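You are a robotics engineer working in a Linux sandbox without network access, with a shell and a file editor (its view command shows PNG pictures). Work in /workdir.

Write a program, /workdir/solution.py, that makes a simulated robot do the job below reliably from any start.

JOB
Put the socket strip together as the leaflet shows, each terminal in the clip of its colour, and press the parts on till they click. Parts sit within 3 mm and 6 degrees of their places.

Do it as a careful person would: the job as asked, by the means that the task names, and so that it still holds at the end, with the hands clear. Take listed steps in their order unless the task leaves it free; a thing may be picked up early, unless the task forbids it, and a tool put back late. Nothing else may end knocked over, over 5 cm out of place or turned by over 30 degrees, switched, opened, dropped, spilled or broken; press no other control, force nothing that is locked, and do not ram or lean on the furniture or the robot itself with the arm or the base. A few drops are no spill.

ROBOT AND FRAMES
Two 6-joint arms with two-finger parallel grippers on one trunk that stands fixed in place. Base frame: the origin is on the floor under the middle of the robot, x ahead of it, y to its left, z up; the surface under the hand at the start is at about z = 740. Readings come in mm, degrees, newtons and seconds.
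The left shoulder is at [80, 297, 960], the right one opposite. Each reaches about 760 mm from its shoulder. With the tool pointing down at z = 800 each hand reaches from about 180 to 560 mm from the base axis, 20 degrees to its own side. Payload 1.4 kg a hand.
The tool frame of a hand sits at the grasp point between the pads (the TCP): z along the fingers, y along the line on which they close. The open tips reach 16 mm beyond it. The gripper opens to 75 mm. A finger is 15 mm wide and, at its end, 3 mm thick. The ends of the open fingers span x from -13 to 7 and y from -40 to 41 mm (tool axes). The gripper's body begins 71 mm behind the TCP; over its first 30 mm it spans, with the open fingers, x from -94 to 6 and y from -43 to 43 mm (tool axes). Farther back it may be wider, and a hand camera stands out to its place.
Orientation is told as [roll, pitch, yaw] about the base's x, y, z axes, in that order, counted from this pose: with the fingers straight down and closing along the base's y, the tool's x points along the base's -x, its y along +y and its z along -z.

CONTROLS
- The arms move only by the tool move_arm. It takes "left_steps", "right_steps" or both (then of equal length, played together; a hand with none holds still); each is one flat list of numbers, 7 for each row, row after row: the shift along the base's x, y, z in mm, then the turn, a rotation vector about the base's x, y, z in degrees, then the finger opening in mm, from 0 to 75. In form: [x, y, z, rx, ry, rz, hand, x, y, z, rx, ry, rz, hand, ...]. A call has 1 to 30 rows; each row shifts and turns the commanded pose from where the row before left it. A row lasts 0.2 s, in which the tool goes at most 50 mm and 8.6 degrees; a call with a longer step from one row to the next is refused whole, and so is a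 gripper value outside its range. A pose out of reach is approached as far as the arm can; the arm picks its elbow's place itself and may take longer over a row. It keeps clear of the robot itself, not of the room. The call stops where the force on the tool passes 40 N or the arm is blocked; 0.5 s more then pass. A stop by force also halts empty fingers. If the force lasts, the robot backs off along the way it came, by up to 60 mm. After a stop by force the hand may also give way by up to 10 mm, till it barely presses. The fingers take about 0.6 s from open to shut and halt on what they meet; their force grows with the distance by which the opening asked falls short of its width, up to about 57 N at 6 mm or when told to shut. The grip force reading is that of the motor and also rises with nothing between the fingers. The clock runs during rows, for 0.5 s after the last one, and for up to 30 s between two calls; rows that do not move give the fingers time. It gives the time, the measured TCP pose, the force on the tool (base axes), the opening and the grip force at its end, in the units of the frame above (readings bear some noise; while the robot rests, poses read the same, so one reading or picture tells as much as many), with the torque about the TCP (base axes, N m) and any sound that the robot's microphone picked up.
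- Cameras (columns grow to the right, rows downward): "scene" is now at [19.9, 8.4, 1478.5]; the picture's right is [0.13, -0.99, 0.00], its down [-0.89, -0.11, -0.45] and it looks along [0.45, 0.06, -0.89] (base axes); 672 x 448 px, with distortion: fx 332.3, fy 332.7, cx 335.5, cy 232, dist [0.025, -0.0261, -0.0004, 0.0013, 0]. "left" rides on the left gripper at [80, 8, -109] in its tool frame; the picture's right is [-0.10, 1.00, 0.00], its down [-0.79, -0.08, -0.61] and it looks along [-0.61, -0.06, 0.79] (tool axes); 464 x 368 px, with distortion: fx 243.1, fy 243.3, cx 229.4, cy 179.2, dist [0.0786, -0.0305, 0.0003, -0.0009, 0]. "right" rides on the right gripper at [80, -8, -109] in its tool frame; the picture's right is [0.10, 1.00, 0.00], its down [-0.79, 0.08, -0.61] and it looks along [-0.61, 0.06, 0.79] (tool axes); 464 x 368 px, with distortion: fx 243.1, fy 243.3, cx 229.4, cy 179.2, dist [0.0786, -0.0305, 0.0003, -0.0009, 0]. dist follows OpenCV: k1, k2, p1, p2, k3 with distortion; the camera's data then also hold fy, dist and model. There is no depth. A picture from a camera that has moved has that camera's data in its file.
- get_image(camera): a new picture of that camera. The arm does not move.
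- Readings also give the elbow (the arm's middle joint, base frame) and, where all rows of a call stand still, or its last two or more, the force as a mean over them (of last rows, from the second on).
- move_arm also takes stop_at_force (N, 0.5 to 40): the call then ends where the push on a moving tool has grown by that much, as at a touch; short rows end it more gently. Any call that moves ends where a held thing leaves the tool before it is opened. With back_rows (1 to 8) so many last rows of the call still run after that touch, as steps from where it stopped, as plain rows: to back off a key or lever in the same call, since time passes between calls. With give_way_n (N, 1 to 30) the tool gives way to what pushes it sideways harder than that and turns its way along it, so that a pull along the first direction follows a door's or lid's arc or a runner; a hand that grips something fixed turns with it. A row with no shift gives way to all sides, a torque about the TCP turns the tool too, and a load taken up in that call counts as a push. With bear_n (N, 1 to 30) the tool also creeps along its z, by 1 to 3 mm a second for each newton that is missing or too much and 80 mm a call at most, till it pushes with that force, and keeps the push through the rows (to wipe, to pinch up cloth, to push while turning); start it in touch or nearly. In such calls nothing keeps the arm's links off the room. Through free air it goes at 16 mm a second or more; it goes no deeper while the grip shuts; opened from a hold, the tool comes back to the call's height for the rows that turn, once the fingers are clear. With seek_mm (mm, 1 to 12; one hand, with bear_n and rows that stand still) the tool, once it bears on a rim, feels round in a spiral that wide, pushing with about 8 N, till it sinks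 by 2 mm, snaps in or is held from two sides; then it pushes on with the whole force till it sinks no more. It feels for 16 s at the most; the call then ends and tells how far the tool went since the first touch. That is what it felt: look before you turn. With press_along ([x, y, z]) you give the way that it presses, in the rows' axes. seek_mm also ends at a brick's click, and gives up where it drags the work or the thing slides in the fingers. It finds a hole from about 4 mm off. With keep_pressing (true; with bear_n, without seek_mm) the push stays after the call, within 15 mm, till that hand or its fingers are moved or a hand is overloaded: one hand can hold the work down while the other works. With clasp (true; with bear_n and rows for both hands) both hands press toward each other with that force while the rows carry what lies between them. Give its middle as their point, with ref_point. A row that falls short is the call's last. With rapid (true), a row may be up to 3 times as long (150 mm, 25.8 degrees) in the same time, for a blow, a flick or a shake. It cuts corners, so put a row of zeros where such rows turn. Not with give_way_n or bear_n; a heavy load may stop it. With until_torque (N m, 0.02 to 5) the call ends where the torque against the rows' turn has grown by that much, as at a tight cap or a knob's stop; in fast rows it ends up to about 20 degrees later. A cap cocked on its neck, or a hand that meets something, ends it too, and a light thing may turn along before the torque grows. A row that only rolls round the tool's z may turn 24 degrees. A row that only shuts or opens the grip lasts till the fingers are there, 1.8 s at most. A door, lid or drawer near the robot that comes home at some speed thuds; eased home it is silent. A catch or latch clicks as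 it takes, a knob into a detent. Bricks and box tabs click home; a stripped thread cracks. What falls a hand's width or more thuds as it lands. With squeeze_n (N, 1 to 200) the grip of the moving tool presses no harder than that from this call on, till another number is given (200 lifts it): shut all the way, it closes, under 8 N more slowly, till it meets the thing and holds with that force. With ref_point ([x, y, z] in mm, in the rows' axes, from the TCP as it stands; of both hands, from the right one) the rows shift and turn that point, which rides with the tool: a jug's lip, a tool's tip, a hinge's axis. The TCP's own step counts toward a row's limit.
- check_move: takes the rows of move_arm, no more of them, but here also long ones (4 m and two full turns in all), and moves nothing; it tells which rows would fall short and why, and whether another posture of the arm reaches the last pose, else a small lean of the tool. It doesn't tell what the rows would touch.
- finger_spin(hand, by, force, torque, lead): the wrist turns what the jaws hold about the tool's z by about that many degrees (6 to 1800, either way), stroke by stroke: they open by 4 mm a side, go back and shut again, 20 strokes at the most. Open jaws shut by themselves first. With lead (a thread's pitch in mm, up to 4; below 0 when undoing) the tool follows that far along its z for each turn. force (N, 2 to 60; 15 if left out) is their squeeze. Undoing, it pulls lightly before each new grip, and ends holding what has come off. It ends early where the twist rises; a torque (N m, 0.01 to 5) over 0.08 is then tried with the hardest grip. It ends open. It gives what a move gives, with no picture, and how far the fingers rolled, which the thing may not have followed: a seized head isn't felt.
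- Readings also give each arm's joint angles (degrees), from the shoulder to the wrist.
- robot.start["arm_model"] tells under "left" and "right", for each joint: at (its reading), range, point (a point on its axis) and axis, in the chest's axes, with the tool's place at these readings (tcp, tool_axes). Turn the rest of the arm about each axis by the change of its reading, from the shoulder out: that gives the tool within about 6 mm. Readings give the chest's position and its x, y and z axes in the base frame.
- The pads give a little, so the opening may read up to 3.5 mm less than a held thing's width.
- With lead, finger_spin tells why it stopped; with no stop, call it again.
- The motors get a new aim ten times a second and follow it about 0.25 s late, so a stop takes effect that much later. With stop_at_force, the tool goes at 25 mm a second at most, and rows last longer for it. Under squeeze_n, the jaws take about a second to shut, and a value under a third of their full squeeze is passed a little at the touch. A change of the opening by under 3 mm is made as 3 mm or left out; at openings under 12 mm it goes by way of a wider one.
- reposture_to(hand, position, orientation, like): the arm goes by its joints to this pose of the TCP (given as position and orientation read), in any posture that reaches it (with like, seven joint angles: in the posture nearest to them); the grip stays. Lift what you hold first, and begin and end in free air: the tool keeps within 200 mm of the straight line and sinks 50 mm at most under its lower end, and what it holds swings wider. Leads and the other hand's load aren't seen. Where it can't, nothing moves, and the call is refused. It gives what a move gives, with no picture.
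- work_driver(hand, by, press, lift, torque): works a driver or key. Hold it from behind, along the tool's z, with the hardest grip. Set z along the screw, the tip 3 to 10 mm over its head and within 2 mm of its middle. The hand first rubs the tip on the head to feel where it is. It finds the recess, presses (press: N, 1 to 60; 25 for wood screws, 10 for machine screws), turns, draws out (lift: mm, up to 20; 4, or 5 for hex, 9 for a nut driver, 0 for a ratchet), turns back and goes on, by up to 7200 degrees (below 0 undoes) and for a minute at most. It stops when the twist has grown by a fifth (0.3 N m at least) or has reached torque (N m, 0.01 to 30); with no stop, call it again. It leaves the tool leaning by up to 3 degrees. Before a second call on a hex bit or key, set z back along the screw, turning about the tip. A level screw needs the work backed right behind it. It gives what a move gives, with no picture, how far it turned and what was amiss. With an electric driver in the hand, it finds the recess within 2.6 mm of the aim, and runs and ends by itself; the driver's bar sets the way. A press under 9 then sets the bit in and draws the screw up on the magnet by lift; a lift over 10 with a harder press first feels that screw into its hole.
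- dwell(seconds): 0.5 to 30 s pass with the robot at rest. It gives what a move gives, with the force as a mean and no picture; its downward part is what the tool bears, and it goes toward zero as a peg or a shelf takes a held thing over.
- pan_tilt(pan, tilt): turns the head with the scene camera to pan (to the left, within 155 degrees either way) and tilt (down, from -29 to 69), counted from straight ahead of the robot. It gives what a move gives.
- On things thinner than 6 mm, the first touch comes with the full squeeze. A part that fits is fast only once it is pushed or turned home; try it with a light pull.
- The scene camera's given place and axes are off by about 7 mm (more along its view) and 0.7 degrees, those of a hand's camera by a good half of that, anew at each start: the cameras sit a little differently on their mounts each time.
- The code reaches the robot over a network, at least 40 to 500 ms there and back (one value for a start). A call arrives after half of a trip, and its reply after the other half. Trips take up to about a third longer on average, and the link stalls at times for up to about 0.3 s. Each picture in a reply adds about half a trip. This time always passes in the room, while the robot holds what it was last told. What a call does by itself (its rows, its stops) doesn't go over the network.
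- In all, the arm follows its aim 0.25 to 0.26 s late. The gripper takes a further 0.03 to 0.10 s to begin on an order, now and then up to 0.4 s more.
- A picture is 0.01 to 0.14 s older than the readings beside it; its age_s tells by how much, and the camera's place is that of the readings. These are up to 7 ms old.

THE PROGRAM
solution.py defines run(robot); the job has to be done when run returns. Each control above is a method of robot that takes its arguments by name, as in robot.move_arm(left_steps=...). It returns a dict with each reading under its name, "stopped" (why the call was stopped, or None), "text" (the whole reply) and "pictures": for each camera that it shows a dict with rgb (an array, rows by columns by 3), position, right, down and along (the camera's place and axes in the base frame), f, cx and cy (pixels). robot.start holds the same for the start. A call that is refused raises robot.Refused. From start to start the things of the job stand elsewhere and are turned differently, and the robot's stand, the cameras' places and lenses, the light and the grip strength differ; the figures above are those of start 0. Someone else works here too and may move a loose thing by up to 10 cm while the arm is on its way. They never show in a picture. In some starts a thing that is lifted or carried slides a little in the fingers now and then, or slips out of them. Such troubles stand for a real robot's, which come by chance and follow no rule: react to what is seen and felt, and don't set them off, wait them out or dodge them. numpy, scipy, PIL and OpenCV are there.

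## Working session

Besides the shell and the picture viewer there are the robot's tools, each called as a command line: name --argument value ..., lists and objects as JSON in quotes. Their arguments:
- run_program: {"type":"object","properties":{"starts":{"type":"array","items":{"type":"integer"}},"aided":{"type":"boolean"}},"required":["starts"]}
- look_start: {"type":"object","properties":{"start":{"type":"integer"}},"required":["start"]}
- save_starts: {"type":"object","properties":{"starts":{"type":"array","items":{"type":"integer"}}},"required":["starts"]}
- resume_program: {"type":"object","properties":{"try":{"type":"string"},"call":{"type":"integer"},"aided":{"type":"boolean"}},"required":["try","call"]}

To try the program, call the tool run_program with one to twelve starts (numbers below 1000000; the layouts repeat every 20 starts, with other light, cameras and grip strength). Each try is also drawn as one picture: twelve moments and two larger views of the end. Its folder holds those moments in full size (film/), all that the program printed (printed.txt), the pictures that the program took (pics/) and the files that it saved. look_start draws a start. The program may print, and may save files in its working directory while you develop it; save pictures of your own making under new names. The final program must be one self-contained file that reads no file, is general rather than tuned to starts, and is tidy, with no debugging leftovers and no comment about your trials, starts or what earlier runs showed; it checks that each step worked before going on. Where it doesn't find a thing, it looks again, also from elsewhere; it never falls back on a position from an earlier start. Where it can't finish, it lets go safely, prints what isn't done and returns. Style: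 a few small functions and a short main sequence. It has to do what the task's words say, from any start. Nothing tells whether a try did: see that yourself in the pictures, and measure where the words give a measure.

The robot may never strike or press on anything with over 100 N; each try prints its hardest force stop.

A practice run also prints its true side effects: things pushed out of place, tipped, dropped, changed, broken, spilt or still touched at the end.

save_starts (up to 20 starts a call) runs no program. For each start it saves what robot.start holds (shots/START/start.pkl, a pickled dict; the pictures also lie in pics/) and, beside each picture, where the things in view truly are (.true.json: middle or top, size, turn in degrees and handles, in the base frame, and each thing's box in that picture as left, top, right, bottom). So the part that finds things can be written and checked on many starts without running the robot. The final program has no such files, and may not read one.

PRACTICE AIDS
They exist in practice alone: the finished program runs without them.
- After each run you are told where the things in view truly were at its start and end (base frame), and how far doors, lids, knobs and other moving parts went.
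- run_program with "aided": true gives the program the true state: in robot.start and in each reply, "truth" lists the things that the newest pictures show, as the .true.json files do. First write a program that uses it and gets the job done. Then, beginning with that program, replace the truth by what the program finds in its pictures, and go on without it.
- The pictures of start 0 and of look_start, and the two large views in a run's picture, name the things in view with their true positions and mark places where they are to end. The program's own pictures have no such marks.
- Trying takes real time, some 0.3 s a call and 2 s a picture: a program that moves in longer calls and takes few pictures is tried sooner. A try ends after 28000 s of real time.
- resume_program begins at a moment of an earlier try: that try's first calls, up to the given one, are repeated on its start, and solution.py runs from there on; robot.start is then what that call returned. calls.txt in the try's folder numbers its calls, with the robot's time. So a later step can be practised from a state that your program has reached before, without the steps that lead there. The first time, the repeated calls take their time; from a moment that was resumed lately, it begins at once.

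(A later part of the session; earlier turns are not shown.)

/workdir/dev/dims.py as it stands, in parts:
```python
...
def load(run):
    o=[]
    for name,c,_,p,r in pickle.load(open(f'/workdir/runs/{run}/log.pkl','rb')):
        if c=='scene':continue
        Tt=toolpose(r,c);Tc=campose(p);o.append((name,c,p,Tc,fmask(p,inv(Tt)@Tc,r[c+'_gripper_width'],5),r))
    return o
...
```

```bash
cd /workdir && cat src/e_look.py src/f_work.py dev/dbg.py dev/x4.py dev/build.sh dev/v.py dev/calls.py
```

```text
# ---------------------------------------------------------------- looking with a hand's camera

class Thing:
    def __init__(self, name, shape, place, ground):
        self.name, self.shape, self.pose, self.ground = name, shape, place, ground


def calibrate(arm):
    mount, score = fit_mount(arm.picture(), arm.mount, arm.width())
    if score > 0.6:
        arm.mount = mount
    return score > 0.6


def look(arm, thing, shift=8, turn=4, slide=1.0):
    """Corrects the arm's pose, the thing's pose and that of the held part from a new picture.

    Tells how well the thing and the held part fit it.
    """
    picture, held = arm.picture(), arm.held
    mask_gripper(picture, arm.mount, arm.width())
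    shapes, spread = [thing.shape], [shift, shift, turn]
    if held:
        shapes.append(held.shape)
        spread += [slide, 0.3, slide, 0.3, slide, 0.3]

    def poses_at(x):
        poses = [inv(arm.pose(x[:6]) @ arm.mount) @ thing.pose @ flat(x[6], x[7], 0, x[8])]
        return poses + ([inv(arm.mount) @ pose(x[9:]) @ arm.in_hand] if held else [])

    cov = np.diag([0] * 6 + spread) ** 2.0
    cov[:6, :6] = arm.bias_cov + np.eye(6) * 0.1 ** 2
    x, cov, found, expected = fit_shapes(picture, shapes, poses_at, cov, thing.ground)
    scores = found / (expected + 3)
    debug(picture, shapes, poses_at(x), thing.ground, thing.name, x, scores, expected)
    if scores[0] > 0.5:
        arm.bias, arm.bias_cov = arm.bias + x[:6], cov[:6, :6]
        thing.pose = thing.pose @ flat(x[6], x[7], 0, x[8])
    if held and scores[1] > 0.5:
        arm.in_hand = pose(x[9:]) @ arm.in_hand
    return scores


# ---------------------------------------------------------------- taking and fitting a part

LEAN = 10


class Fitting:
    """How a kind of part is held and where it goes."""

    def __init__(self, shape, width, grasp, turn, height, lead_in):
        self.shape, self.width, self.grasp, self.turn = shape, width, grasp, turn
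        self.height, self.lead_in = height, lead_in


def pick(arm, part, grasp, width):
    def goal():
        return part.pose @ grasp

    arm.opening = min(width + 24, WIDE)
    arm.go(raised(arm.pose(), max(0, 860 - arm.pose()[2, 3])))
    arm.go(raised(goal(), 860 - goal()[2, 3]))
    arm.go(raised(goal(), 65), 20)
    look(arm, part)
    arm.go(raised(goal(), 22), 12)
    look(arm, part, 2, 2)
    arm.settle(goal(), 1.2, 6)
    look(arm, part, 2, 2)
    log('grasp err', step(arm.pose(), goal()))
    arm.grip(0)
    show(arm, 'closed')
    seen = inv(arm.pose()) @ part.pose
    wanted = inv(grasp)
    pitch = turn_of(seen @ grasp)[1]
    arm.held, arm.in_hand = part, pose([0, 0, 0, 0, pitch, 0]) @ wanted
    arm.in_hand[[0, 2], 3] = seen[[0, 2], 3]
    arm.go(raised(arm.pose(), 860 - arm.pose()[2, 3]), 15)


def insert(arm, strip, seat, lead_in):
    def goal(height, offset=(0, 0, 0)):
        return strip.pose @ flat(*offset[:2], height) @ seat @ flat(yaw=offset[2]) @ inv(arm.in_hand)

    def miss():
        error = inv(strip.pose @ flat(*seat[:3, 3])) @ arm.pose() @ arm.in_hand @ inv(flat(yaw=yaw_of(seat)))
        return np.r_[error[:3, 3], turn_of(error)]

    arm.go(goal(890 - goal(0)[2, 3]))
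    arm.go(goal(max(lead_in + 25, 50 - seat[2, 3])), 15)
    look(arm, strip, 8, 4, 2)
    arm.go(goal(lead_in + 14), 8)
    look(arm, strip, 2, 1, 0.5)
    offset = np.zeros(3)
    for attempt in range(8):
        arm.follow([goal(lead_in + z, offset) for z in (10, 6, 2, -2, -5)], free=False)
        look(arm, strip, 1.5, 0.7, 0.3)
        log('LAND', arm.held.name, attempt, 'off', offset, 'miss', miss(), 'F', arm.reply[arm.side + '_wrist_force'])
        if miss()[2] < lead_in - 2:
            break
        arm.follow([raised(arm.pose(), 5), goal(lead_in + 14, offset)], free=False)
        offset = offset - 0.4 * miss()[[0, 1, 5]] * 0
    else:
        return False
    start = arm.pose()
    arm.follow([raised(start, z) for z in np.arange(-3, -miss()[2] - 3, -3)], free=False)
    look(arm, strip, 2, 1, 0.5)
    log('DOWN', miss(), arm.reply[arm.side + '_wrist_force'], [l for l in arm.reply['text'].split('\n')[18:]])
    for force in (8, 14, 20, 26, 32):
        click = arm.bear(force)
        log('BEAR', force, miss(), arm.reply[arm.side + '_wrist_force'], [l for l in arm.reply['text'].split('\n')[20:]])
        if click:
            break
    arm.bear(0)
    look(arm, strip, 2, 1, 1)
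    log('HOME', miss())
    part, arm.held = arm.held, None
    arm.grip(min(arm.width() + 10, WIDE))
    arm.go(raised(arm.pose(), 40), 8)
    boxes = part.shape.boxes.copy()
    boxes[:, :2] += seat[:3, 3]
    strip.shape = Shape(np.vstack([strip.shape.boxes, boxes]))
    arm.go(raised(arm.pose(), 880 - arm.pose()[2, 3]), 20)
    look(arm, strip, 4, 2)
    return click


# ---- development aids
import pickle, sys, traceback
np.set_printoptions(linewidth=200, suppress=True, precision=2)
class Rec:
    def __init__(s, robot):
        s.r = robot; s.start = robot.start; s.Refused = robot.Refused; s.n = 0; s.log = []; s.t = 0
    def __getattr__(s, name):
        if name.startswith('__'): raise AttributeError(name)
        def call(**kw):
            o = getattr(s.r, name)(**kw); s.n += 1; s.t = o.get('time', s.t)
            s.log.append((s.n, name, kw, {k: v for k, v in o.items() if k != 'pictures'}))
            return o
        return call
REC = [None]; LOG = []; FITS = []
def log(*a):
    LOG.append(f'[{REC[0].n if REC[0] else 0}] ' + ' '.join(f'{x:.2f}' if isinstance(x, float) else str(x) for x in a))
def debug(picture, shapes, poses, ground, name, x, scores, expected):
    log('   fit', len(FITS), name, x, 'score', scores, expected.round())
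    FITS.append((REC[0].n, name, picture.data, picture.mask, [s.boxes for s in shapes], poses, ground))
class _P(pickle.Pickler):
    def persistent_id(s, o):
        if isinstance(o, Rec): return 'robot'
        if isinstance(o, type) and globals().get(o.__name__) is o: return 'class ' + o.__name__
        if isinstance(o, Shape):
            for k, v in globals().items():
                if v is o: return 'class ' + k
            for k, v in TERMINALS.items():
                if v is o: return 'term %d %d %d' % k
    def reducer_override(s, o):
        if not isinstance(o, type) and globals().get(type(o).__name__) is type(o) and hasattr(o, '__dict__'):
            return object.__new__, (type(o),), o.__dict__
        return NotImplemented
class _U(pickle.Unpickler):
    def persistent_load(s, p):
        if p == 'robot': return REC[0]
        return globals()[p[6:]] if p[0] == 'c' else TERMINALS[tuple(map(int, p.split()[1:]))]
def checkpoint(name, state):
    with open(f'ck_{name}_{REC[0].n}.pkl', 'wb') as f: _P(f).dump(state)
    log('checkpoint', name)
def restore(blob):
    import io, base64, zlib
    return _U(io.BytesIO(zlib.decompress(base64.b64decode(blob)))).load()
def show(a, tag=''):
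    r = a.reply
    log(tag, 'pose', a.pose()[:3, 3], angles_of(a.pose()), 'lag', a.aim - a.motors, 'F', r[a.side + '_wrist_force'], 'w', a.width(), r['stopped'] or '', [l for l in r['text'].split('\n') if 'sound' in l or 'click' in l or 'reach' in l] or '')
def harness(main):
    def run(robot):
        REC[0] = Rec(robot); LOG.clear(); FITS.clear()
        try: main(REC[0])
        except Exception: traceback.print_exc(file=sys.stdout)
        open('log.txt', 'w').write('\n'.join(LOG) + '\n')
        pickle.dump(FITS, open('fits.pkl', 'wb')); pickle.dump(REC[0].log, open('calls.pkl', 'wb'))
    return run
def truth(robot, name):
    return [flat(*t['centre'][:2], t['foot_top_z'][0], t['yaw']) for t in robot.start['truth'] if name in t['name'] and 'tray' not in t['name']]
def park(a):
    a.go(hand_pose(flat(280, 420 if a.side == 'left' else -420, 940, 0), 10))
def main(robot):
    if 'BLOB' in globals():
        L, R, H, P, k0 = restore(BLOB)
    else:
        L, R = Arm(robot, 'left'), Arm(robot, 'right'); k0 = 0
        P = {n: truth(robot, n) for n in ('housing', 'brown', 'green terminal', 'blue', 'grommet', 'carrier', 'socket module', 'switch module', 'rocker', 'cover')}
        print({n: len(v) for n, v in P.items()})
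        H = Thing('housing', HOUSING, P['housing'][0], TABLE)
        park(L)
        for a, n, sh in ((R, 'cover', COVER), (L, 'carrier', CARRIER)):
            a.go(hand_pose(P[n][0] @ flat(0, 0, 100, 90), 10)); log(calibrate(a), a.mount[:3, 3])
            look(a, Thing(n, sh, P[n][0], TRAY))
            a.go(hand_pose(H.pose @ flat(0, 0, 110, 0 if a is L else 180), 10)); look(a, H); log(a.bias)
            if a is R: park(a)
    jobs = [(L, 'brown', 0, TERMINALS[BROWN], 28, 23, 0, (-50, 3.3), 5), (L, 'green terminal', 0, TERMINALS[GREEN], 28, 23, 0, (0, 3.3), 5),
            (L, 'blue', 0, TERMINALS[BLUE], 28, 23, 0, (50, 3.3), 5), (L, 'grommet', 0, GROMMET, 12, 28, 90, (93.5, 14), 22), (L, 'grommet', 1, GROMMET, 12, 28, 90, (-93.5, 14), 22),
            (L, 'carrier', 0, CARRIER, 59, 23, 0, (0, 32), 6), (R, 'socket module', 0, SOCKET, 48, 35, 180, (54, 30), 16), (R, 'socket module', 1, SOCKET, 48, 35, 180, (-54, 30), 16),
            (R, 'switch module', 0, SWITCH, 48, 32, 180, (0, 30), 16), (R, 'rocker', 0, ROCKER, 47, 20, 180, (12, 51), 6), (R, 'rocker', 1, ROCKER, 47, 20, 180, (-12, 51), 6),
            (R, 'cover', 0, COVER, 59, 19, 180, (0, 46), 15)]
    for k, (a, n, i, sh, w, gz, turn, (x, z), lead) in enumerate(jobs):
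        if k < k0: continue
        checkpoint(f'{k}', (L, R, H, P, k))
        if k == 6: park(L)
        log('=====', n)
        part = Thing(n, sh, P[n][i], TRAY)
        pick(a, part, hand_pose(flat(0, 0, gz, turn), LEAN), w)
        if not insert(a, H, flat(x, 0, z), lead) and a.held: break
run = harness(main)
#!/bin/bash
cd /workdir; cat src/[a-y]_*.py dev/dbg.py > solution.py
if [ -n "$2" ]; then python -c "
import zlib,base64,sys
print('BLOB =',base64.b64encode(zlib.compress(open('$2','rb').read())))" >> solution.py; fi
cat dev/$1 >> solution.py; python -c "import solution"
# usage: v.py run scale idx...   draws fits
import sys,pickle,glob
a=sys.argv[1:];__name__='x';exec(open('/workdir/dev/t1.py').read())
F=pickle.load(open(glob.glob(f'/workdir/runs/{a[0]}_*')[0]+'/fits.pkl','rb'));sc=float(a[1]);ims=[]
crop=None;raw=False
for k in a[2:]:
    if k[0]=='c': crop=[int(x) for x in k[1:].split(',')] if k[1:] else None;continue
    if k=='r': raw=not raw;continue
    n,name,d,mask,boxes,poses,g=F[int(k)];p=Picture(d);p.mask=mask
    hand=d['rgb'].shape[1]<500
    im=overlay(p,[Shape(b) for b in boxes],poses,g,sc,None if crop else 15,hand)
    if raw: im=cv2.resize(np.ascontiguousarray(d['rgb']),None,fx=sc,fy=sc,interpolation=cv2.INTER_CUBIC);im=im[::-1,::-1] if hand else im
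    if crop: im=im[int(crop[1]*sc):int(crop[3]*sc),int(crop[0]*sc):int(crop[2]*sc)]
    im=np.ascontiguousarray(im);cv2.putText(im,k,(3,14),0,.5,(0,255,255),1);ims.append(im)
tile(ims,'/workdir/pics/m0.png',1600)
import pickle,sys,glob
C=pickle.load(open(glob.glob(f'/workdir/runs/{sys.argv[1]}_*')[0]+'/calls.pkl','rb'))
for n,name,kw,o in C:
    ex=[l for l in o['text'].split('\n') if not l.startswith(('time','left_','right_','chest','head','left joints','right joints')) and name!='get_image']
    if ex or o.get('stopped'): print(n,name,o.get('stopped'),ex,[k for k in o if 'ound' in k])
```

View /workdir/start0/pics/000_scene.png

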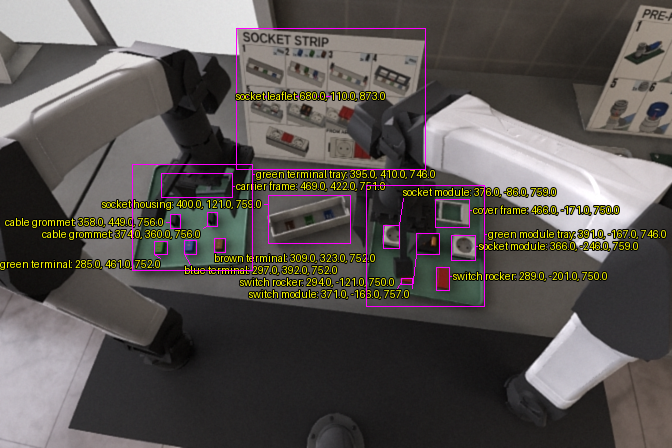

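```bash
cd /workdir && cat dev/t1.py dev/lay.py; python -c "
import json
d=json.load(open('shots/14/pics/000_scene.true.json'))
for t in (d if isinstance(d,list) else d['things']): print(t)
"; ls pics; cat runs/012_start14/log.txt | tail -60; nproc
```

```text
import pickle,time,sys
for f in 'a_geometry b_shapes c_vision'.split(): exec(open(f'/workdir/src/{f}.py').read())
np.set_printoptions(linewidth=200,suppress=True,precision=2)
def toolpose(r,h): return pose_from_angles(r[h+'_position'],r[h+'_orientation'])
def overlay(p,shapes,poses,ground,scale=3,pad=12,rot=True):
    idx,n,ch,w=shape_edges(p,shapes,poses,ground);uv=p.project(np.vstack([apply(T,s.points) for s,T in zip(shapes,poses)]))[idx]
    im=cv2.resize(np.ascontiguousarray(p.data['rgb']),None,fx=scale,fy=scale,interpolation=cv2.INTER_CUBIC)
    for (u,v),c in zip(uv,ch): cv2.circle(im,(int(round((u+.5)*scale-.5)),int(round((v+.5)*scale-.5))),1,(255,255,0) if c.any() else (255,0,255),-1)
    if len(uv) and pad is not None:
        a=np.maximum((uv.min(0)-pad)*scale,0).astype(int);b=((uv.max(0)+pad)*scale).astype(int);im=im[a[1]:b[1],a[0]:b[0]]
    return im[::-1,::-1] if rot else im
def tile(ims,out,W=1800):
    rows=[[]];x=0
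    for im in ims:
        if x+im.shape[1]>W and rows[-1]: rows.append([]);x=0
        rows[-1].append(im);x+=im.shape[1]
    H=sum(max(i.shape[0] for i in r) for r in rows);W=max(sum(i.shape[1] for i in r) for r in rows);o=np.zeros((H,W,3),np.uint8);y=0
    for r in rows:
        x=0
        for im in r: o[y:y+im.shape[0],x:x+im.shape[1]]=im;x+=im.shape[1]
        y+=max(i.shape[0] for i in r)
    cv2.imwrite(out,o[...,::-1])
if __name__=='__main__':
    from lay import things
    TH={t['name']+str(i):t for i,t in enumerate(things(0))}
    S={'housing':HOUSING,'grommet':GROMMET,'brown':TERMINALS[BROWN],'blue t':TERMINALS[BLUE],'green terminal':TERMINALS[GREEN],'carrier':CARRIER,'socket module':SOCKET,'switch module':SWITCH,'rocker':ROCKER,'cover':COVER}
    ims=[]
    for run in('004_start0','003_start0'):
      for i,(name,c,_,d,r) in enumerate(pickle.load(open(f'/workdir/runs/{run}/log.pkl','rb'))):
        if c=='scene' or (run[:3]=='003' and c=='left'): continue
        p=Picture(d);Tt=toolpose(r,c);M0=inv(Tt)@p.pose;M,sc=fit_mount(p,M0,r[c+'_gripper_width']);mask_gripper(p,M,r[c+'_gripper_width'])
        print(run,i,'mount',M[:3,3],round(sc,2))
        for k,t in TH.items():
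            sh=[s for n,s in S.items() if n in k and 'tray' not in k]
            if not sh: continue
            Tw=flat(*t['centre'][:2],t['foot_top_z'][0],t['yaw']);Tc=inv(Tt@M)@Tw
            if p.shows(p.project(apply(Tc,sh[0].points))).mean()<.7 or norm(Tc[:3,3])>260: continue
            g=TABLE if sh[0] is HOUSING else TRAY
            f=lambda x:[inv(Tt@pose(np.r_[0,0,0,x[3:]])@M)@Tw@flat(*x[:3])]
            t0=time.time();x,cov,fo,ex=fit_shapes(p,sh,f,np.diag([8,8,6,2.5,2.5,3.])**2,g)
            print('   ',k,x,'score',fo/ex,ex.round(),round(time.time()-t0,2));ims.append(overlay(p,sh,f(x),g,2))
    tile(ims,'/workdir/pics/m0.png')
import json,numpy as np,pickle
def things(s):
    seen=set();L=[]
    for c in ['scene','left','right']:
        for t in json.load(open(f'/workdir/shots/{s}/pics/000_{c}.true.json'))['things']:
            k=(t['name'],tuple(t['centre']))
            if k not in seen: seen.add(k); L.append(t)
    return L
if __name__=='__main__':
  for s in range(20):
    L=things(s); st=pickle.load(open(f'/workdir/shots/{s}/start.pkl','rb'))
    d=lambda t,y: int(np.hypot(t['centre'][0]-60,t['centre'][1]-y))
    g=lambda n:[t for t in L if n in t['name'] and 'tray' not in t['name']]
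    h=g('housing')[0]
    tr=[t for t in L if 'tray' in t['name'] and 'green' in t['name']]
    print(s,'H',[int(x) for x in h['centre'][:2]],int(h['yaw']),'L/R',d(h,300),d(h,-300),'| car',[(d(t,300),int(t['yaw']),t['tilt']) for t in g('carrier')],'grom',[(d(t,300),int(t['yaw'])) for t in g('grommet')],'term',[int(t['yaw']) for t in g('terminal')],'| mod',[(d(t,-300),int(t['yaw'])) for t in g('module')],'rock',[int(t['yaw']) for t in g('rocker')],'cov',[(d(t,-300),int(t['yaw']),t['tilt']) for t in g('cover')], st['left_position'],st['right_position'],st['head pan, tilt'])
{'name': 'socket housing', 'centre': [360.0, 55.0, 759.0], 'size': [190.0, 59.0, 38.0], 'yaw': -93.0, 'tilt': 0, 'foot_top_z': [740.0, 778.0], 'box': [299, 223, 382, 268]}
{'name': 'cable grommet', 'centre': [381.0, 377.0, 756.0], 'size': [12.0, 26.0, 24.0], 'yaw': -89.0, 'tilt': 0, 'foot_top_z': [744.0, 768.0], 'box': [209, 211, 220, 226]}
{'name': 'cable grommet', 'centre': [383.0, 287.0, 756.0], 'size': [12.0, 26.0, 24.0], 'yaw': -89.0, 'tilt': 0, 'foot_top_z': [744.0, 768.0], 'box': [244, 217, 254, 230]}
{'name': 'brown terminal', 'centre': [314.0, 261.0, 752.0], 'size': [18.0, 28.0, 17.0], 'yaw': -89.0, 'tilt': 0, 'foot_top_z': [744.0, 761.0], 'box': [246, 244, 258, 258]}
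{'name': 'green terminal', 'centre': [311.0, 401.0, 752.0], 'size': [18.0, 28.0, 17.0], 'yaw': -89.0, 'tilt': 0, 'foot_top_z': [744.0, 761.0], 'box': [189, 236, 202, 250]}
{'name': 'blue terminal', 'centre': [312.0, 331.0, 752.0], 'size': [18.0, 28.0, 17.0], 'yaw': -89.0, 'tilt': 0, 'foot_top_z': [744.0, 761.0], 'box': [217, 240, 230, 254]}
{'name': 'carrier frame', 'centre': [487.0, 334.0, 751.0], 'size': [190.0, 59.0, 14.0], 'yaw': -89.0, 'tilt': 0, 'foot_top_z': [744.0, 758.0], 'box': [209, 176, 281, 201]}
{'name': 'socket module', 'centre': [362.0, -115.0, 759.0], 'size': [48.0, 48.0, 30.0], 'yaw': -92.0, 'tilt': 0, 'foot_top_z': [744.0, 774.0], 'box': [401, 242, 425, 268]}
{'name': 'socket module', 'centre': [356.0, -274.0, 759.0], 'size': [48.0, 48.0, 30.0], 'yaw': -92.0, 'tilt': 0, 'foot_top_z': [744.0, 774.0], 'box': [471, 255, 496, 282]}
{'name': 'switch module', 'centre': [359.0, -194.0, 757.0], 'size': [48.0, 48.0, 27.0], 'yaw': -92.0, 'tilt': 0, 'foot_top_z': [744.0, 771.0], 'box': [436, 252, 459, 275]}
{'name': 'switch rocker', 'centre': [281.0, -151.0, 750.0], 'size': [23.0, 47.0, 12.0], 'yaw': -92.0, 'tilt': 0, 'foot_top_z': [744.0, 756.0], 'box': [420, 282, 432, 305]}
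{'name': 'switch rocker', 'centre': [278.0, -231.0, 750.0], 'size': [23.0, 47.0, 12.0], 'yaw': -92.0, 'tilt': 0, 'foot_top_z': [744.0, 756.0], 'box': [456, 288, 469, 312]}
{'name': 'cover frame', 'centre': [454.0, -198.0, 750.0], 'size': [190.0, 59.0, 12.0], 'yaw': -92.0, 'tilt': 0, 'foot_top_z': [744.0, 756.0], 'box': [464, 220, 489, 247]}
{'name': 'green terminal tray', 'centre': [412.0, 333.0, 746.0], 'size': [260.0, 300.0, 13.0], 'yaw': -89.0, 'tilt': 0, 'foot_top_z': [740.0, 753.0], 'box': [166, 166, 297, 275]}
{'name': 'green module tray', 'centre': [379.0, -195.0, 746.0], 'size': [260.0, 300.0, 13.0], 'yaw': -92.0, 'tilt': 0, 'foot_top_z': [740.0, 753.0], 'box': [384, 205, 505, 331]}
{'name': 'socket leaflet', 'centre': [680.0, 60.0, 873.0], 'size': [420.0, 193.0, 265.0], 'yaw': -90.0, 'tilt': 0, 'foot_top_z': [740.0, 1005.0], 'box': [276, 38, 463, 178]}
m0.png
m1.png
m2.png
m3.png
[77] HOME [-0.59  0.2   1.09  0.71 -0.16 -0.1 ]
[81]    fit 23 housing [-0.01 -0.03 -0.04  0.05 -0.04  0.01  1.32  1.33 -0.06] score [0.98] [208.]
[81] checkpoint 2
[81] ===== blue
[85]    fit 24 blue [ 0.01 -0.02 -0.02  0.03  0.01  0.01 -3.33  8.07  0.52] score [0.91] [49.]
[87]    fit 25 blue [-0.02 -0.05 -0.07 -0.01  0.03  0.    0.36 -0.25  0.04] score [0.87] [51.]
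[89]    fit 26 blue [-0.03 -0.05 -0.01  0.    0.02 -0.    0.57  0.09  0.07] score [0.91] [52.]
[89] grasp err [ 0.33 -0.82 -0.57  0.05 -0.03 -0.22]
[90] closed pose [319.31 334.68 767.27] [ -0.03 -10.15 -88.  ] lag [-0.29  1.04  0.31 -0.63 -0.45  0.39] F [0.9, -0.1, 3.2] w 26.90  
[94]    fit 27 housing [ 0.02  0.25  0.03 -0.06 -0.02 -0.01 -0.21 -1.49  0.07 -0.46 -0.04  0.21  0.    0.92  0.01] score [0.95 0.71] [158.  28.]
[96]    fit 28 housing [-0.01  0.04 -0.   -0.04 -0.02  0.   -0.09 -0.16 -0.06  0.21 -0.03  0.22  0.01  0.11 -0.  ] score [0.9  0.82] [145.  14.]
[98]    fit 29 housing [-0.02  0.02  0.   -0.01  0.   -0.02  0.12 -0.17  0.02  0.07  0.02  0.05  0.    0.01 -0.01] score [0.89 0.75] [137.   9.]
[98] LAND blue 0 off [0. 0. 0.] miss [-0.1   0.12  2.4  -0.02 -0.18 -0.07] F [-0.3, -1.2, 3.9]
[100]    fit 30 housing [ 0.   -0.01 -0.    0.02  0.01  0.    0.02  0.06 -0.02  0.14  0.02  0.08  0.   -0.02 -0.01] score [0.88 0.75] [136.   9.]
[100] DOWN [-0.26  0.3   2.31 -0.02 -0.29 -0.04] [0.0, -1.5, 4.9] ['right_elbow: [59.0, -299.0, 1223.0]', "left joints allow a turn about the tool's z of: [70.0, -170.0]", 'chest position: [-0.3, -0.0, 960.0]', 'chest axes: [[1.0, 0.0, 0.0001], [0.0, 1.0, 0.0], [-0.0001, 0.0, 1.0]]', 'head pan, tilt: [9.5, 62.9]']
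[101] BEAR 8 [-0.91 -0.43  1.57 -0.12 -0.19 -0.04] [0.1, 0.1, 10.9] ['chest position: [-0.3, -0.0, 960.0]', 'chest axes: [[1.0, 0.0, 0.0001], [0.0, 1.0, 0.0], [-0.0001, 0.0, 1.0]]', 'head pan, tilt: [9.5, 62.9]']
[102] BEAR 14 [-1.68 -1.15 -0.16 -0.22 -0.1  -0.07] [-1.6, 1.0, 16.3] ['chest position: [-0.4, -0.0, 960.0]', 'chest axes: [[1.0, 0.0, 0.0002], [0.0, 1.0, 0.0], [-0.0002, 0.0, 1.0]]', 'head pan, tilt: [9.5, 62.9]', 'heard: snap']
[103] BEAR 20 [-2.61 -1.67 -1.13 -0.29  0.1  -0.11] [-0.1, -1.1, 22.4] ['chest position: [-0.4, -0.0, 960.0]', 'chest axes: [[1.0, 0.0, 0.0003], [0.0, 1.0, 0.0], [-0.0003, 0.0, 1.0]]', 'head pan, tilt: [9.5, 62.9]']
[104] BEAR 26 [-5.13 -4.38 -4.27 -0.75  0.53 -0.12] [-0.2, -1.1, 27.9] ['chest position: [-0.5, -0.0, 960.0]', 'chest axes: [[1.0, 0.0, 0.0003], [0.0, 1.0, 0.0], [-0.0003, 0.0, 1.0]]', 'head pan, tilt: [9.5, 62.9]']
[105] BEAR 32 [-6.45 -5.45 -6.74 -0.97  0.84 -0.11] [1.6, -3.0, 34.1] ['chest position: [-0.6, -0.0, 960.0]', 'chest axes: [[1.0, 0.0, 0.0004], [0.0, 1.0, 0.0], [-0.0004, 0.0, 1.0]]', 'head pan, tilt: [9.5, 62.9]']
[107]    fit 31 housing [ 0.01  0.01  0.   -0.03 -0.01  0.02 -0.22  0.23 -0.07  0.02  0.01 -0.07 -0.   -0.09  0.  ] score [0.91 0.75] [135.   9.]
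[107] HOME [-0.39  0.05  1.04  0.1  -0.39 -0.06]
[111]    fit 32 housing [-0.01 -0.03 -0.    0.   -0.02  0.01  1.87  1.59  0.03] score [0.98] [160.]
[111] checkpoint 3
[111] ===== grommet
[115]    fit 33 grommet [ 0.   -0.02  0.02  0.02 -0.01 -0.01 -1.89  7.83  0.75] score [0.8] [47.]
[117]    fit 34 grommet [-0.02 -0.01 -0.03 -0.01 -0.01  0.    0.25 -0.18  0.04] score [0.77] [44.]
[119]    fit 35 grommet [-0.01  0.03 -0.02 -0.02 -0.01  0.01  0.26 -0.29  0.07] score [0.83] [44.]
[119] grasp err [-0.48 -0.8  -0.02  0.03  0.13  0.2 ]
[120] closed pose [388.97 379.42 771.8 ] [  0.05 -10.09   1.87] lag [ 0.42  1.16  0.44 -0.71  0.32  0.6 ] F [-1.8, 0.2, 3.3] w 11.60  
[124]    fit 36 housing [-0.03  0.   -0.02  0.16 -0.14 -0.07 -0.77 -0.71  0.13 -1.89 -0.08 -0.66  0.11 -0.24 -0.09] score [0.93 0.65] [173.  28.]
[126]    fit 37 housing [-0.03  0.03 -0.01  0.05 -0.15 -0.05 -0.26 -0.56  0.07 -0.09  0.03 -0.01  0.07 -0.01 -0.05] score [0.89 0.6 ] [164.  27.]
[128]    fit 38 housing [-0.03 -0.06 -0.01  0.07 -0.08 -0.03  0.04 -0.08 -0.01  0.03  0.06  0.03  0.06  0.02 -0.05] score [0.88 0.63] [152.  27.]
[128] LAND grommet 0 off [0. 0. 0.] miss [-0.65  1.67 25.16  0.03 -0.26  0.21] F [1.6, 0.0, 6.8]
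[131]    fit 39 housing [-0.01 -0.02 -0.01  0.05 -0.09 -0.04 -0.12 -0.08  0.06 -0.02  0.05  0.    0.07  0.   -0.05] score [0.87 0.65] [152.  28.]
[131] LAND grommet 1 off [0. 0. 0.] miss [ 0.2   0.67 25.22 -0.02 -0.45  0.27] F [0.7, 0.1, 7.2]
[134]    fit 40 housing [-0.01  0.02 -0.02  0.03 -0.05 -0.02 -0.16 -0.27 -0.03 -0.01  0.05  0.01  0.06  0.   -0.05] score [0.87 0.74] [153.  28.]
[134] LAND grommet 2 off [0. 0. 0.] miss [-0.63  1.32 25.29  0.17 -0.17  0.32] F [0.3, -0.7, 6.5]
[137]    fit 41 housing [ 0.02 -0.04 -0.04  0.02 -0.01 -0.02 -0.33 -0.05  0.06  0.02  0.03  0.02  0.07  0.01 -0.05] score [0.89 0.74] [156.  28.]
[137] LAND grommet 3 off [0. 0. 0.] miss [-2.41 -0.58 27.39 -0.07  0.13 -0.21] F [2.4, -2.5, 10.0]
[140]    fit 42 housing [-0.02  0.01  0.01  0.05 -0.05 -0.02  0.1  -0.09 -0.   -0.03  0.07 -0.    0.04 -0.   -0.04] score [0.91 0.74] [152.  28.]
[140] LAND grommet 4 off [0. 0. 0.] miss [-0.43  0.74 25.38  0.32 -0.32  0.17] F [1.3, -0.4, 7.4]
[143]    fit 43 housing [ 0.01  0.04 -0.02 -0.01 -0.02 -0.01 -0.4  -0.29  0.01 -0.    0.04  0.01  0.04  0.   -0.04] score [0.88 0.74] [153.  28.]
[143] LAND grommet 5 off [0. 0. 0.] miss [-0.27  0.4  25.43  0.2  -0.19  0.  ] F [0.1, -0.1, 7.2]
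[146]    fit 44 housing [ 0.01 -0.03 -0.02  0.02 -0.    0.01 -0.19  0.14 -0.07 -0.    0.04  0.    0.03  0.   -0.03] score [0.88 0.74] [153.  28.]
[146] LAND grommet 6 off [0. 0. 0.] miss [-0.35 -0.11 25.48  0.11 -0.13  0.11] F [-0.2, 0.1, 7.1]
[149]    fit 45 housing [ 0.04  0.11 -0.02 -0.12 -0.05  0.   -0.8  -0.26  0.12 -0.02 -0.01 -0.01  0.03 -0.   -0.03] score [0.86 0.75] [143.  29.]
[149] LAND grommet 7 off [0. 0. 0.] miss [ 0.22 -1.19 16.03  0.11 -0.13 -0.22] F [0.4, 0.4, 1.6]
[151]    fit 46 housing [-0.   -0.04  0.01  0.04 -0.03 -0.    0.17  0.28 -0.07  0.11  0.03  0.1  -0.01  0.01 -0.02] score [0.84 0.68] [139.  19.]
[151] DOWN [-0.43 -2.14  3.38  0.27 -0.34 -0.16] [0.0, 0.7, 5.5] ['right_elbow: [59.0, -299.0, 1223.0]', "left joints allow a turn about the tool's z of: [170.0, -70.0]", 'chest position: [-0.2, -0.0, 960.0]', 'chest axes: [[1.0, 0.0, 0.0], [0.0, 1.0, 0.0], [0.0, 0.0, 1.0]]', 'head pan, tilt: [9.5, 62.9]']
[152] BEAR 8 [-1.19 -2.52  2.57  0.28 -0.23 -0.25] [2.7, -2.3, 12.1] ['chest position: [-0.3, -0.0, 960.0]', 'chest axes: [[1.0, 0.0, 0.0001], [0.0, 1.0, 0.0], [-0.0001, 0.0, 1.0]]', 'head pan, tilt: [9.5, 62.9]']
[153] BEAR 14 [-1.66 -2.64  1.86  0.27 -0.13 -0.25] [1.1, -2.7, 17.7] ['chest position: [-0.4, -0.0, 960.0]', 'chest axes: [[1.0, 0.0, 0.0002], [0.0, 1.0, 0.0], [-0.0002, 0.0, 1.0]]', 'head pan, tilt: [9.5, 62.9]']
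[154] BEAR 20 [-3.06 -3.38  0.53  0.27  0.07 -0.23] [-0.1, -0.4, 24.0] ['chest position: [-0.4, -0.0, 960.0]', 'chest axes: [[1.0, 0.0, 0.0003], [0.0, 1.0, 0.0], [-0.0003, 0.0, 1.0]]', 'head pan, tilt: [9.5, 62.9]']
[155] BEAR 26 [-5.33 -5.01 -2.66  0.07  0.46 -0.22] [0.8, -1.4, 28.9] ['chest position: [-0.5, -0.0, 960.0]', 'chest axes: [[1.0, 0.0, 0.0003], [0.0, 1.0, 0.0], [-0.0003, 0.0, 1.0]]', 'head pan, tilt: [9.5, 62.9]']
[156] BEAR 32 [-1.04 -1.71  2.85  0.71 -0.47 -0.2 ] [0.6, -0.5, 4.4] ['chest position: [-0.3, -0.0, 960.0]', 'chest axes: [[1.0, 0.0, 0.0001], [0.0, 1.0, 0.0], [-0.0001, 0.0, 1.0]]', 'head pan, tilt: [9.5, 62.9]', 'stops so far: 1', 'stopped in row 5 (left hand): the arm was blocked; the commanded pose is now the measured one']
[158]    fit 47 housing [ 0.09  0.02 -0.01 -0.   -0.02  0.04 -1.41  0.84  0.4  -0.12  0.04 -0.2   0.01 -0.03  0.01] score [0.05 0.75] [40. 29.]
[158] HOME [ 57.76  49.97  72.07   9.13 -11.04  -0.3 ]
[162]    fit 48 housing [0. 0. 0. 0. 0. 0. 0. 0. 0.] score [0.] [0.]
[162] checkpoint 4
[162] ===== grommet
2
```

```bash
cd /workdir && python dev/v.py 012 6 c180,105,290,215 r 34 35 36 38 r 34 35 36 38 && python -c "
import cv2,numpy as np
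im=cv2.imread('pics/m0.png').astype(float);cv2.imwrite('pics/m0.png',cv2.resize((255*(im/255)**0.6).astype(np.uint8),None,fx=.75,fy=.75,interpolation=cv2.INTER_AREA))"
```

```text
(no output)
```

View /workdir/pics/m0.png

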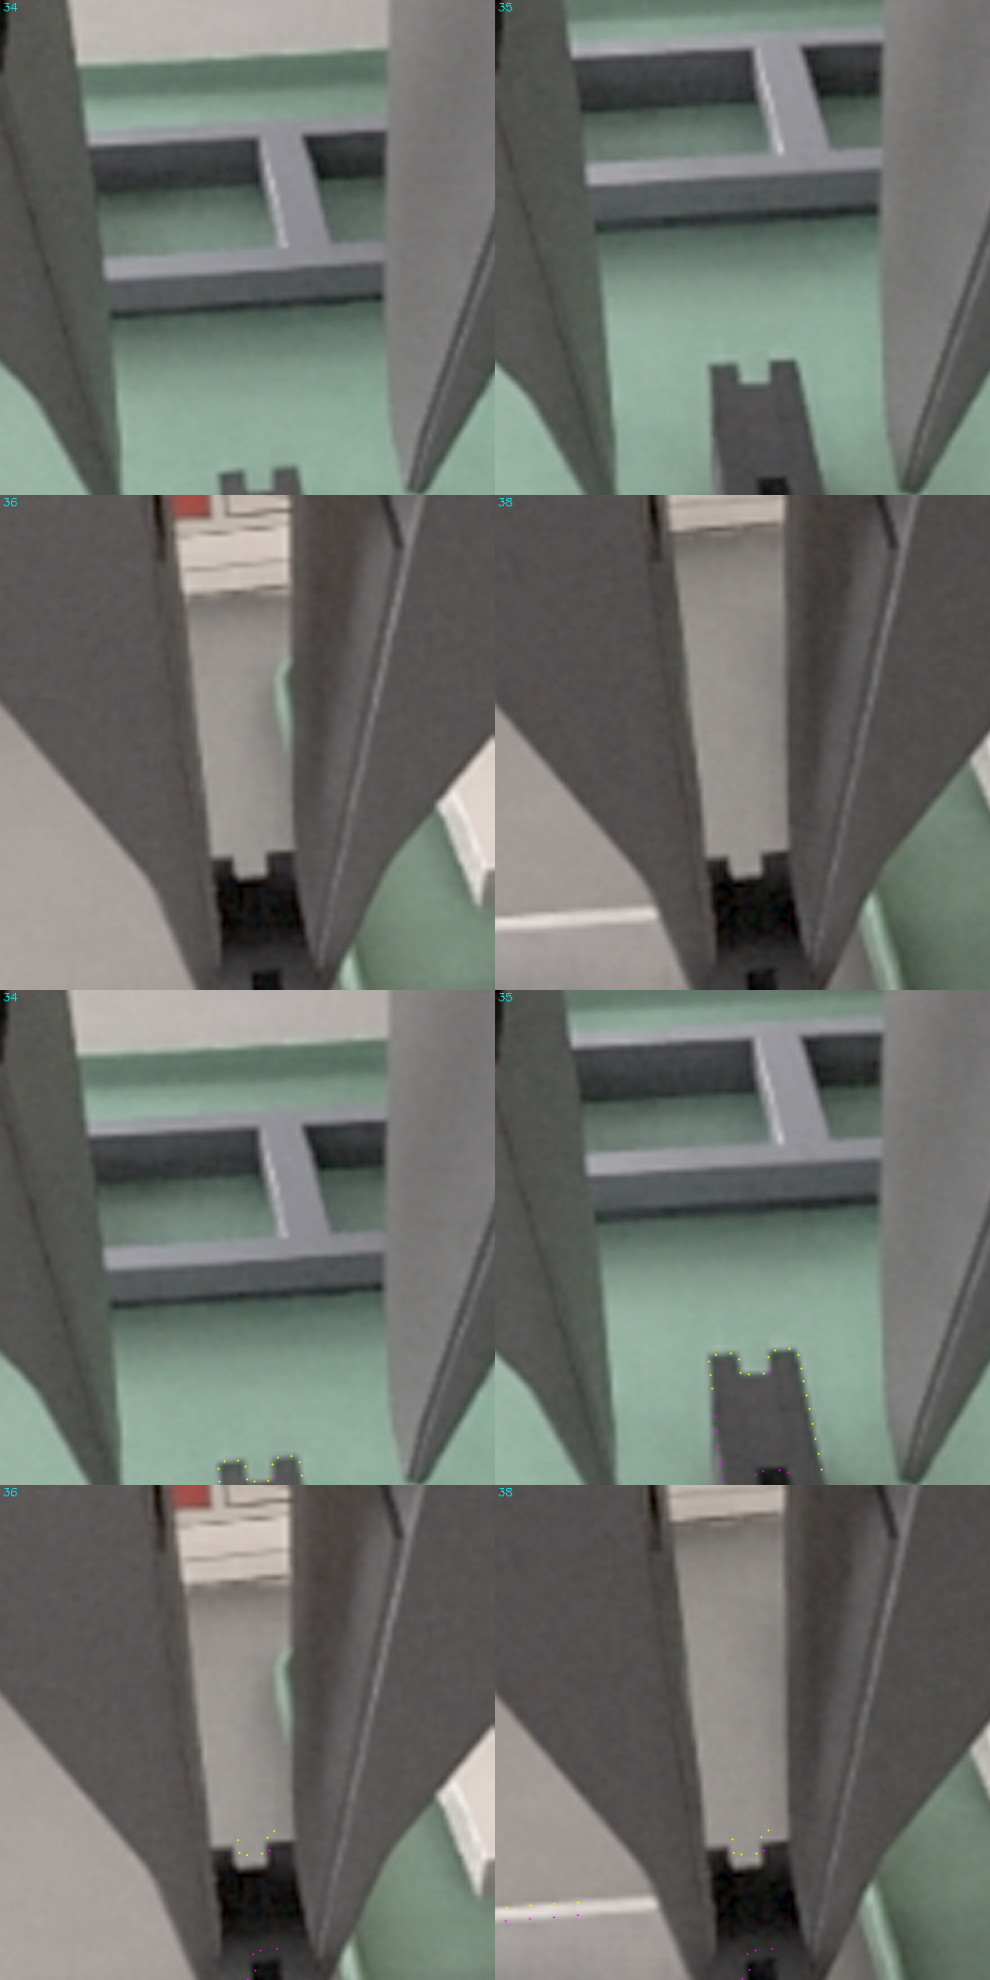

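```bash
cd /workdir && python dev/v.py 012 5 c195,175,295,280 r 34 35 36 38 r 34 35 36 38 && python -c "
import cv2,numpy as np
im=cv2.imread('pics/m0.png').astype(float);cv2.imwrite('pics/m0.png',(255*(im/255)**0.6).astype(np.uint8))"
```

```text
(no output)
```

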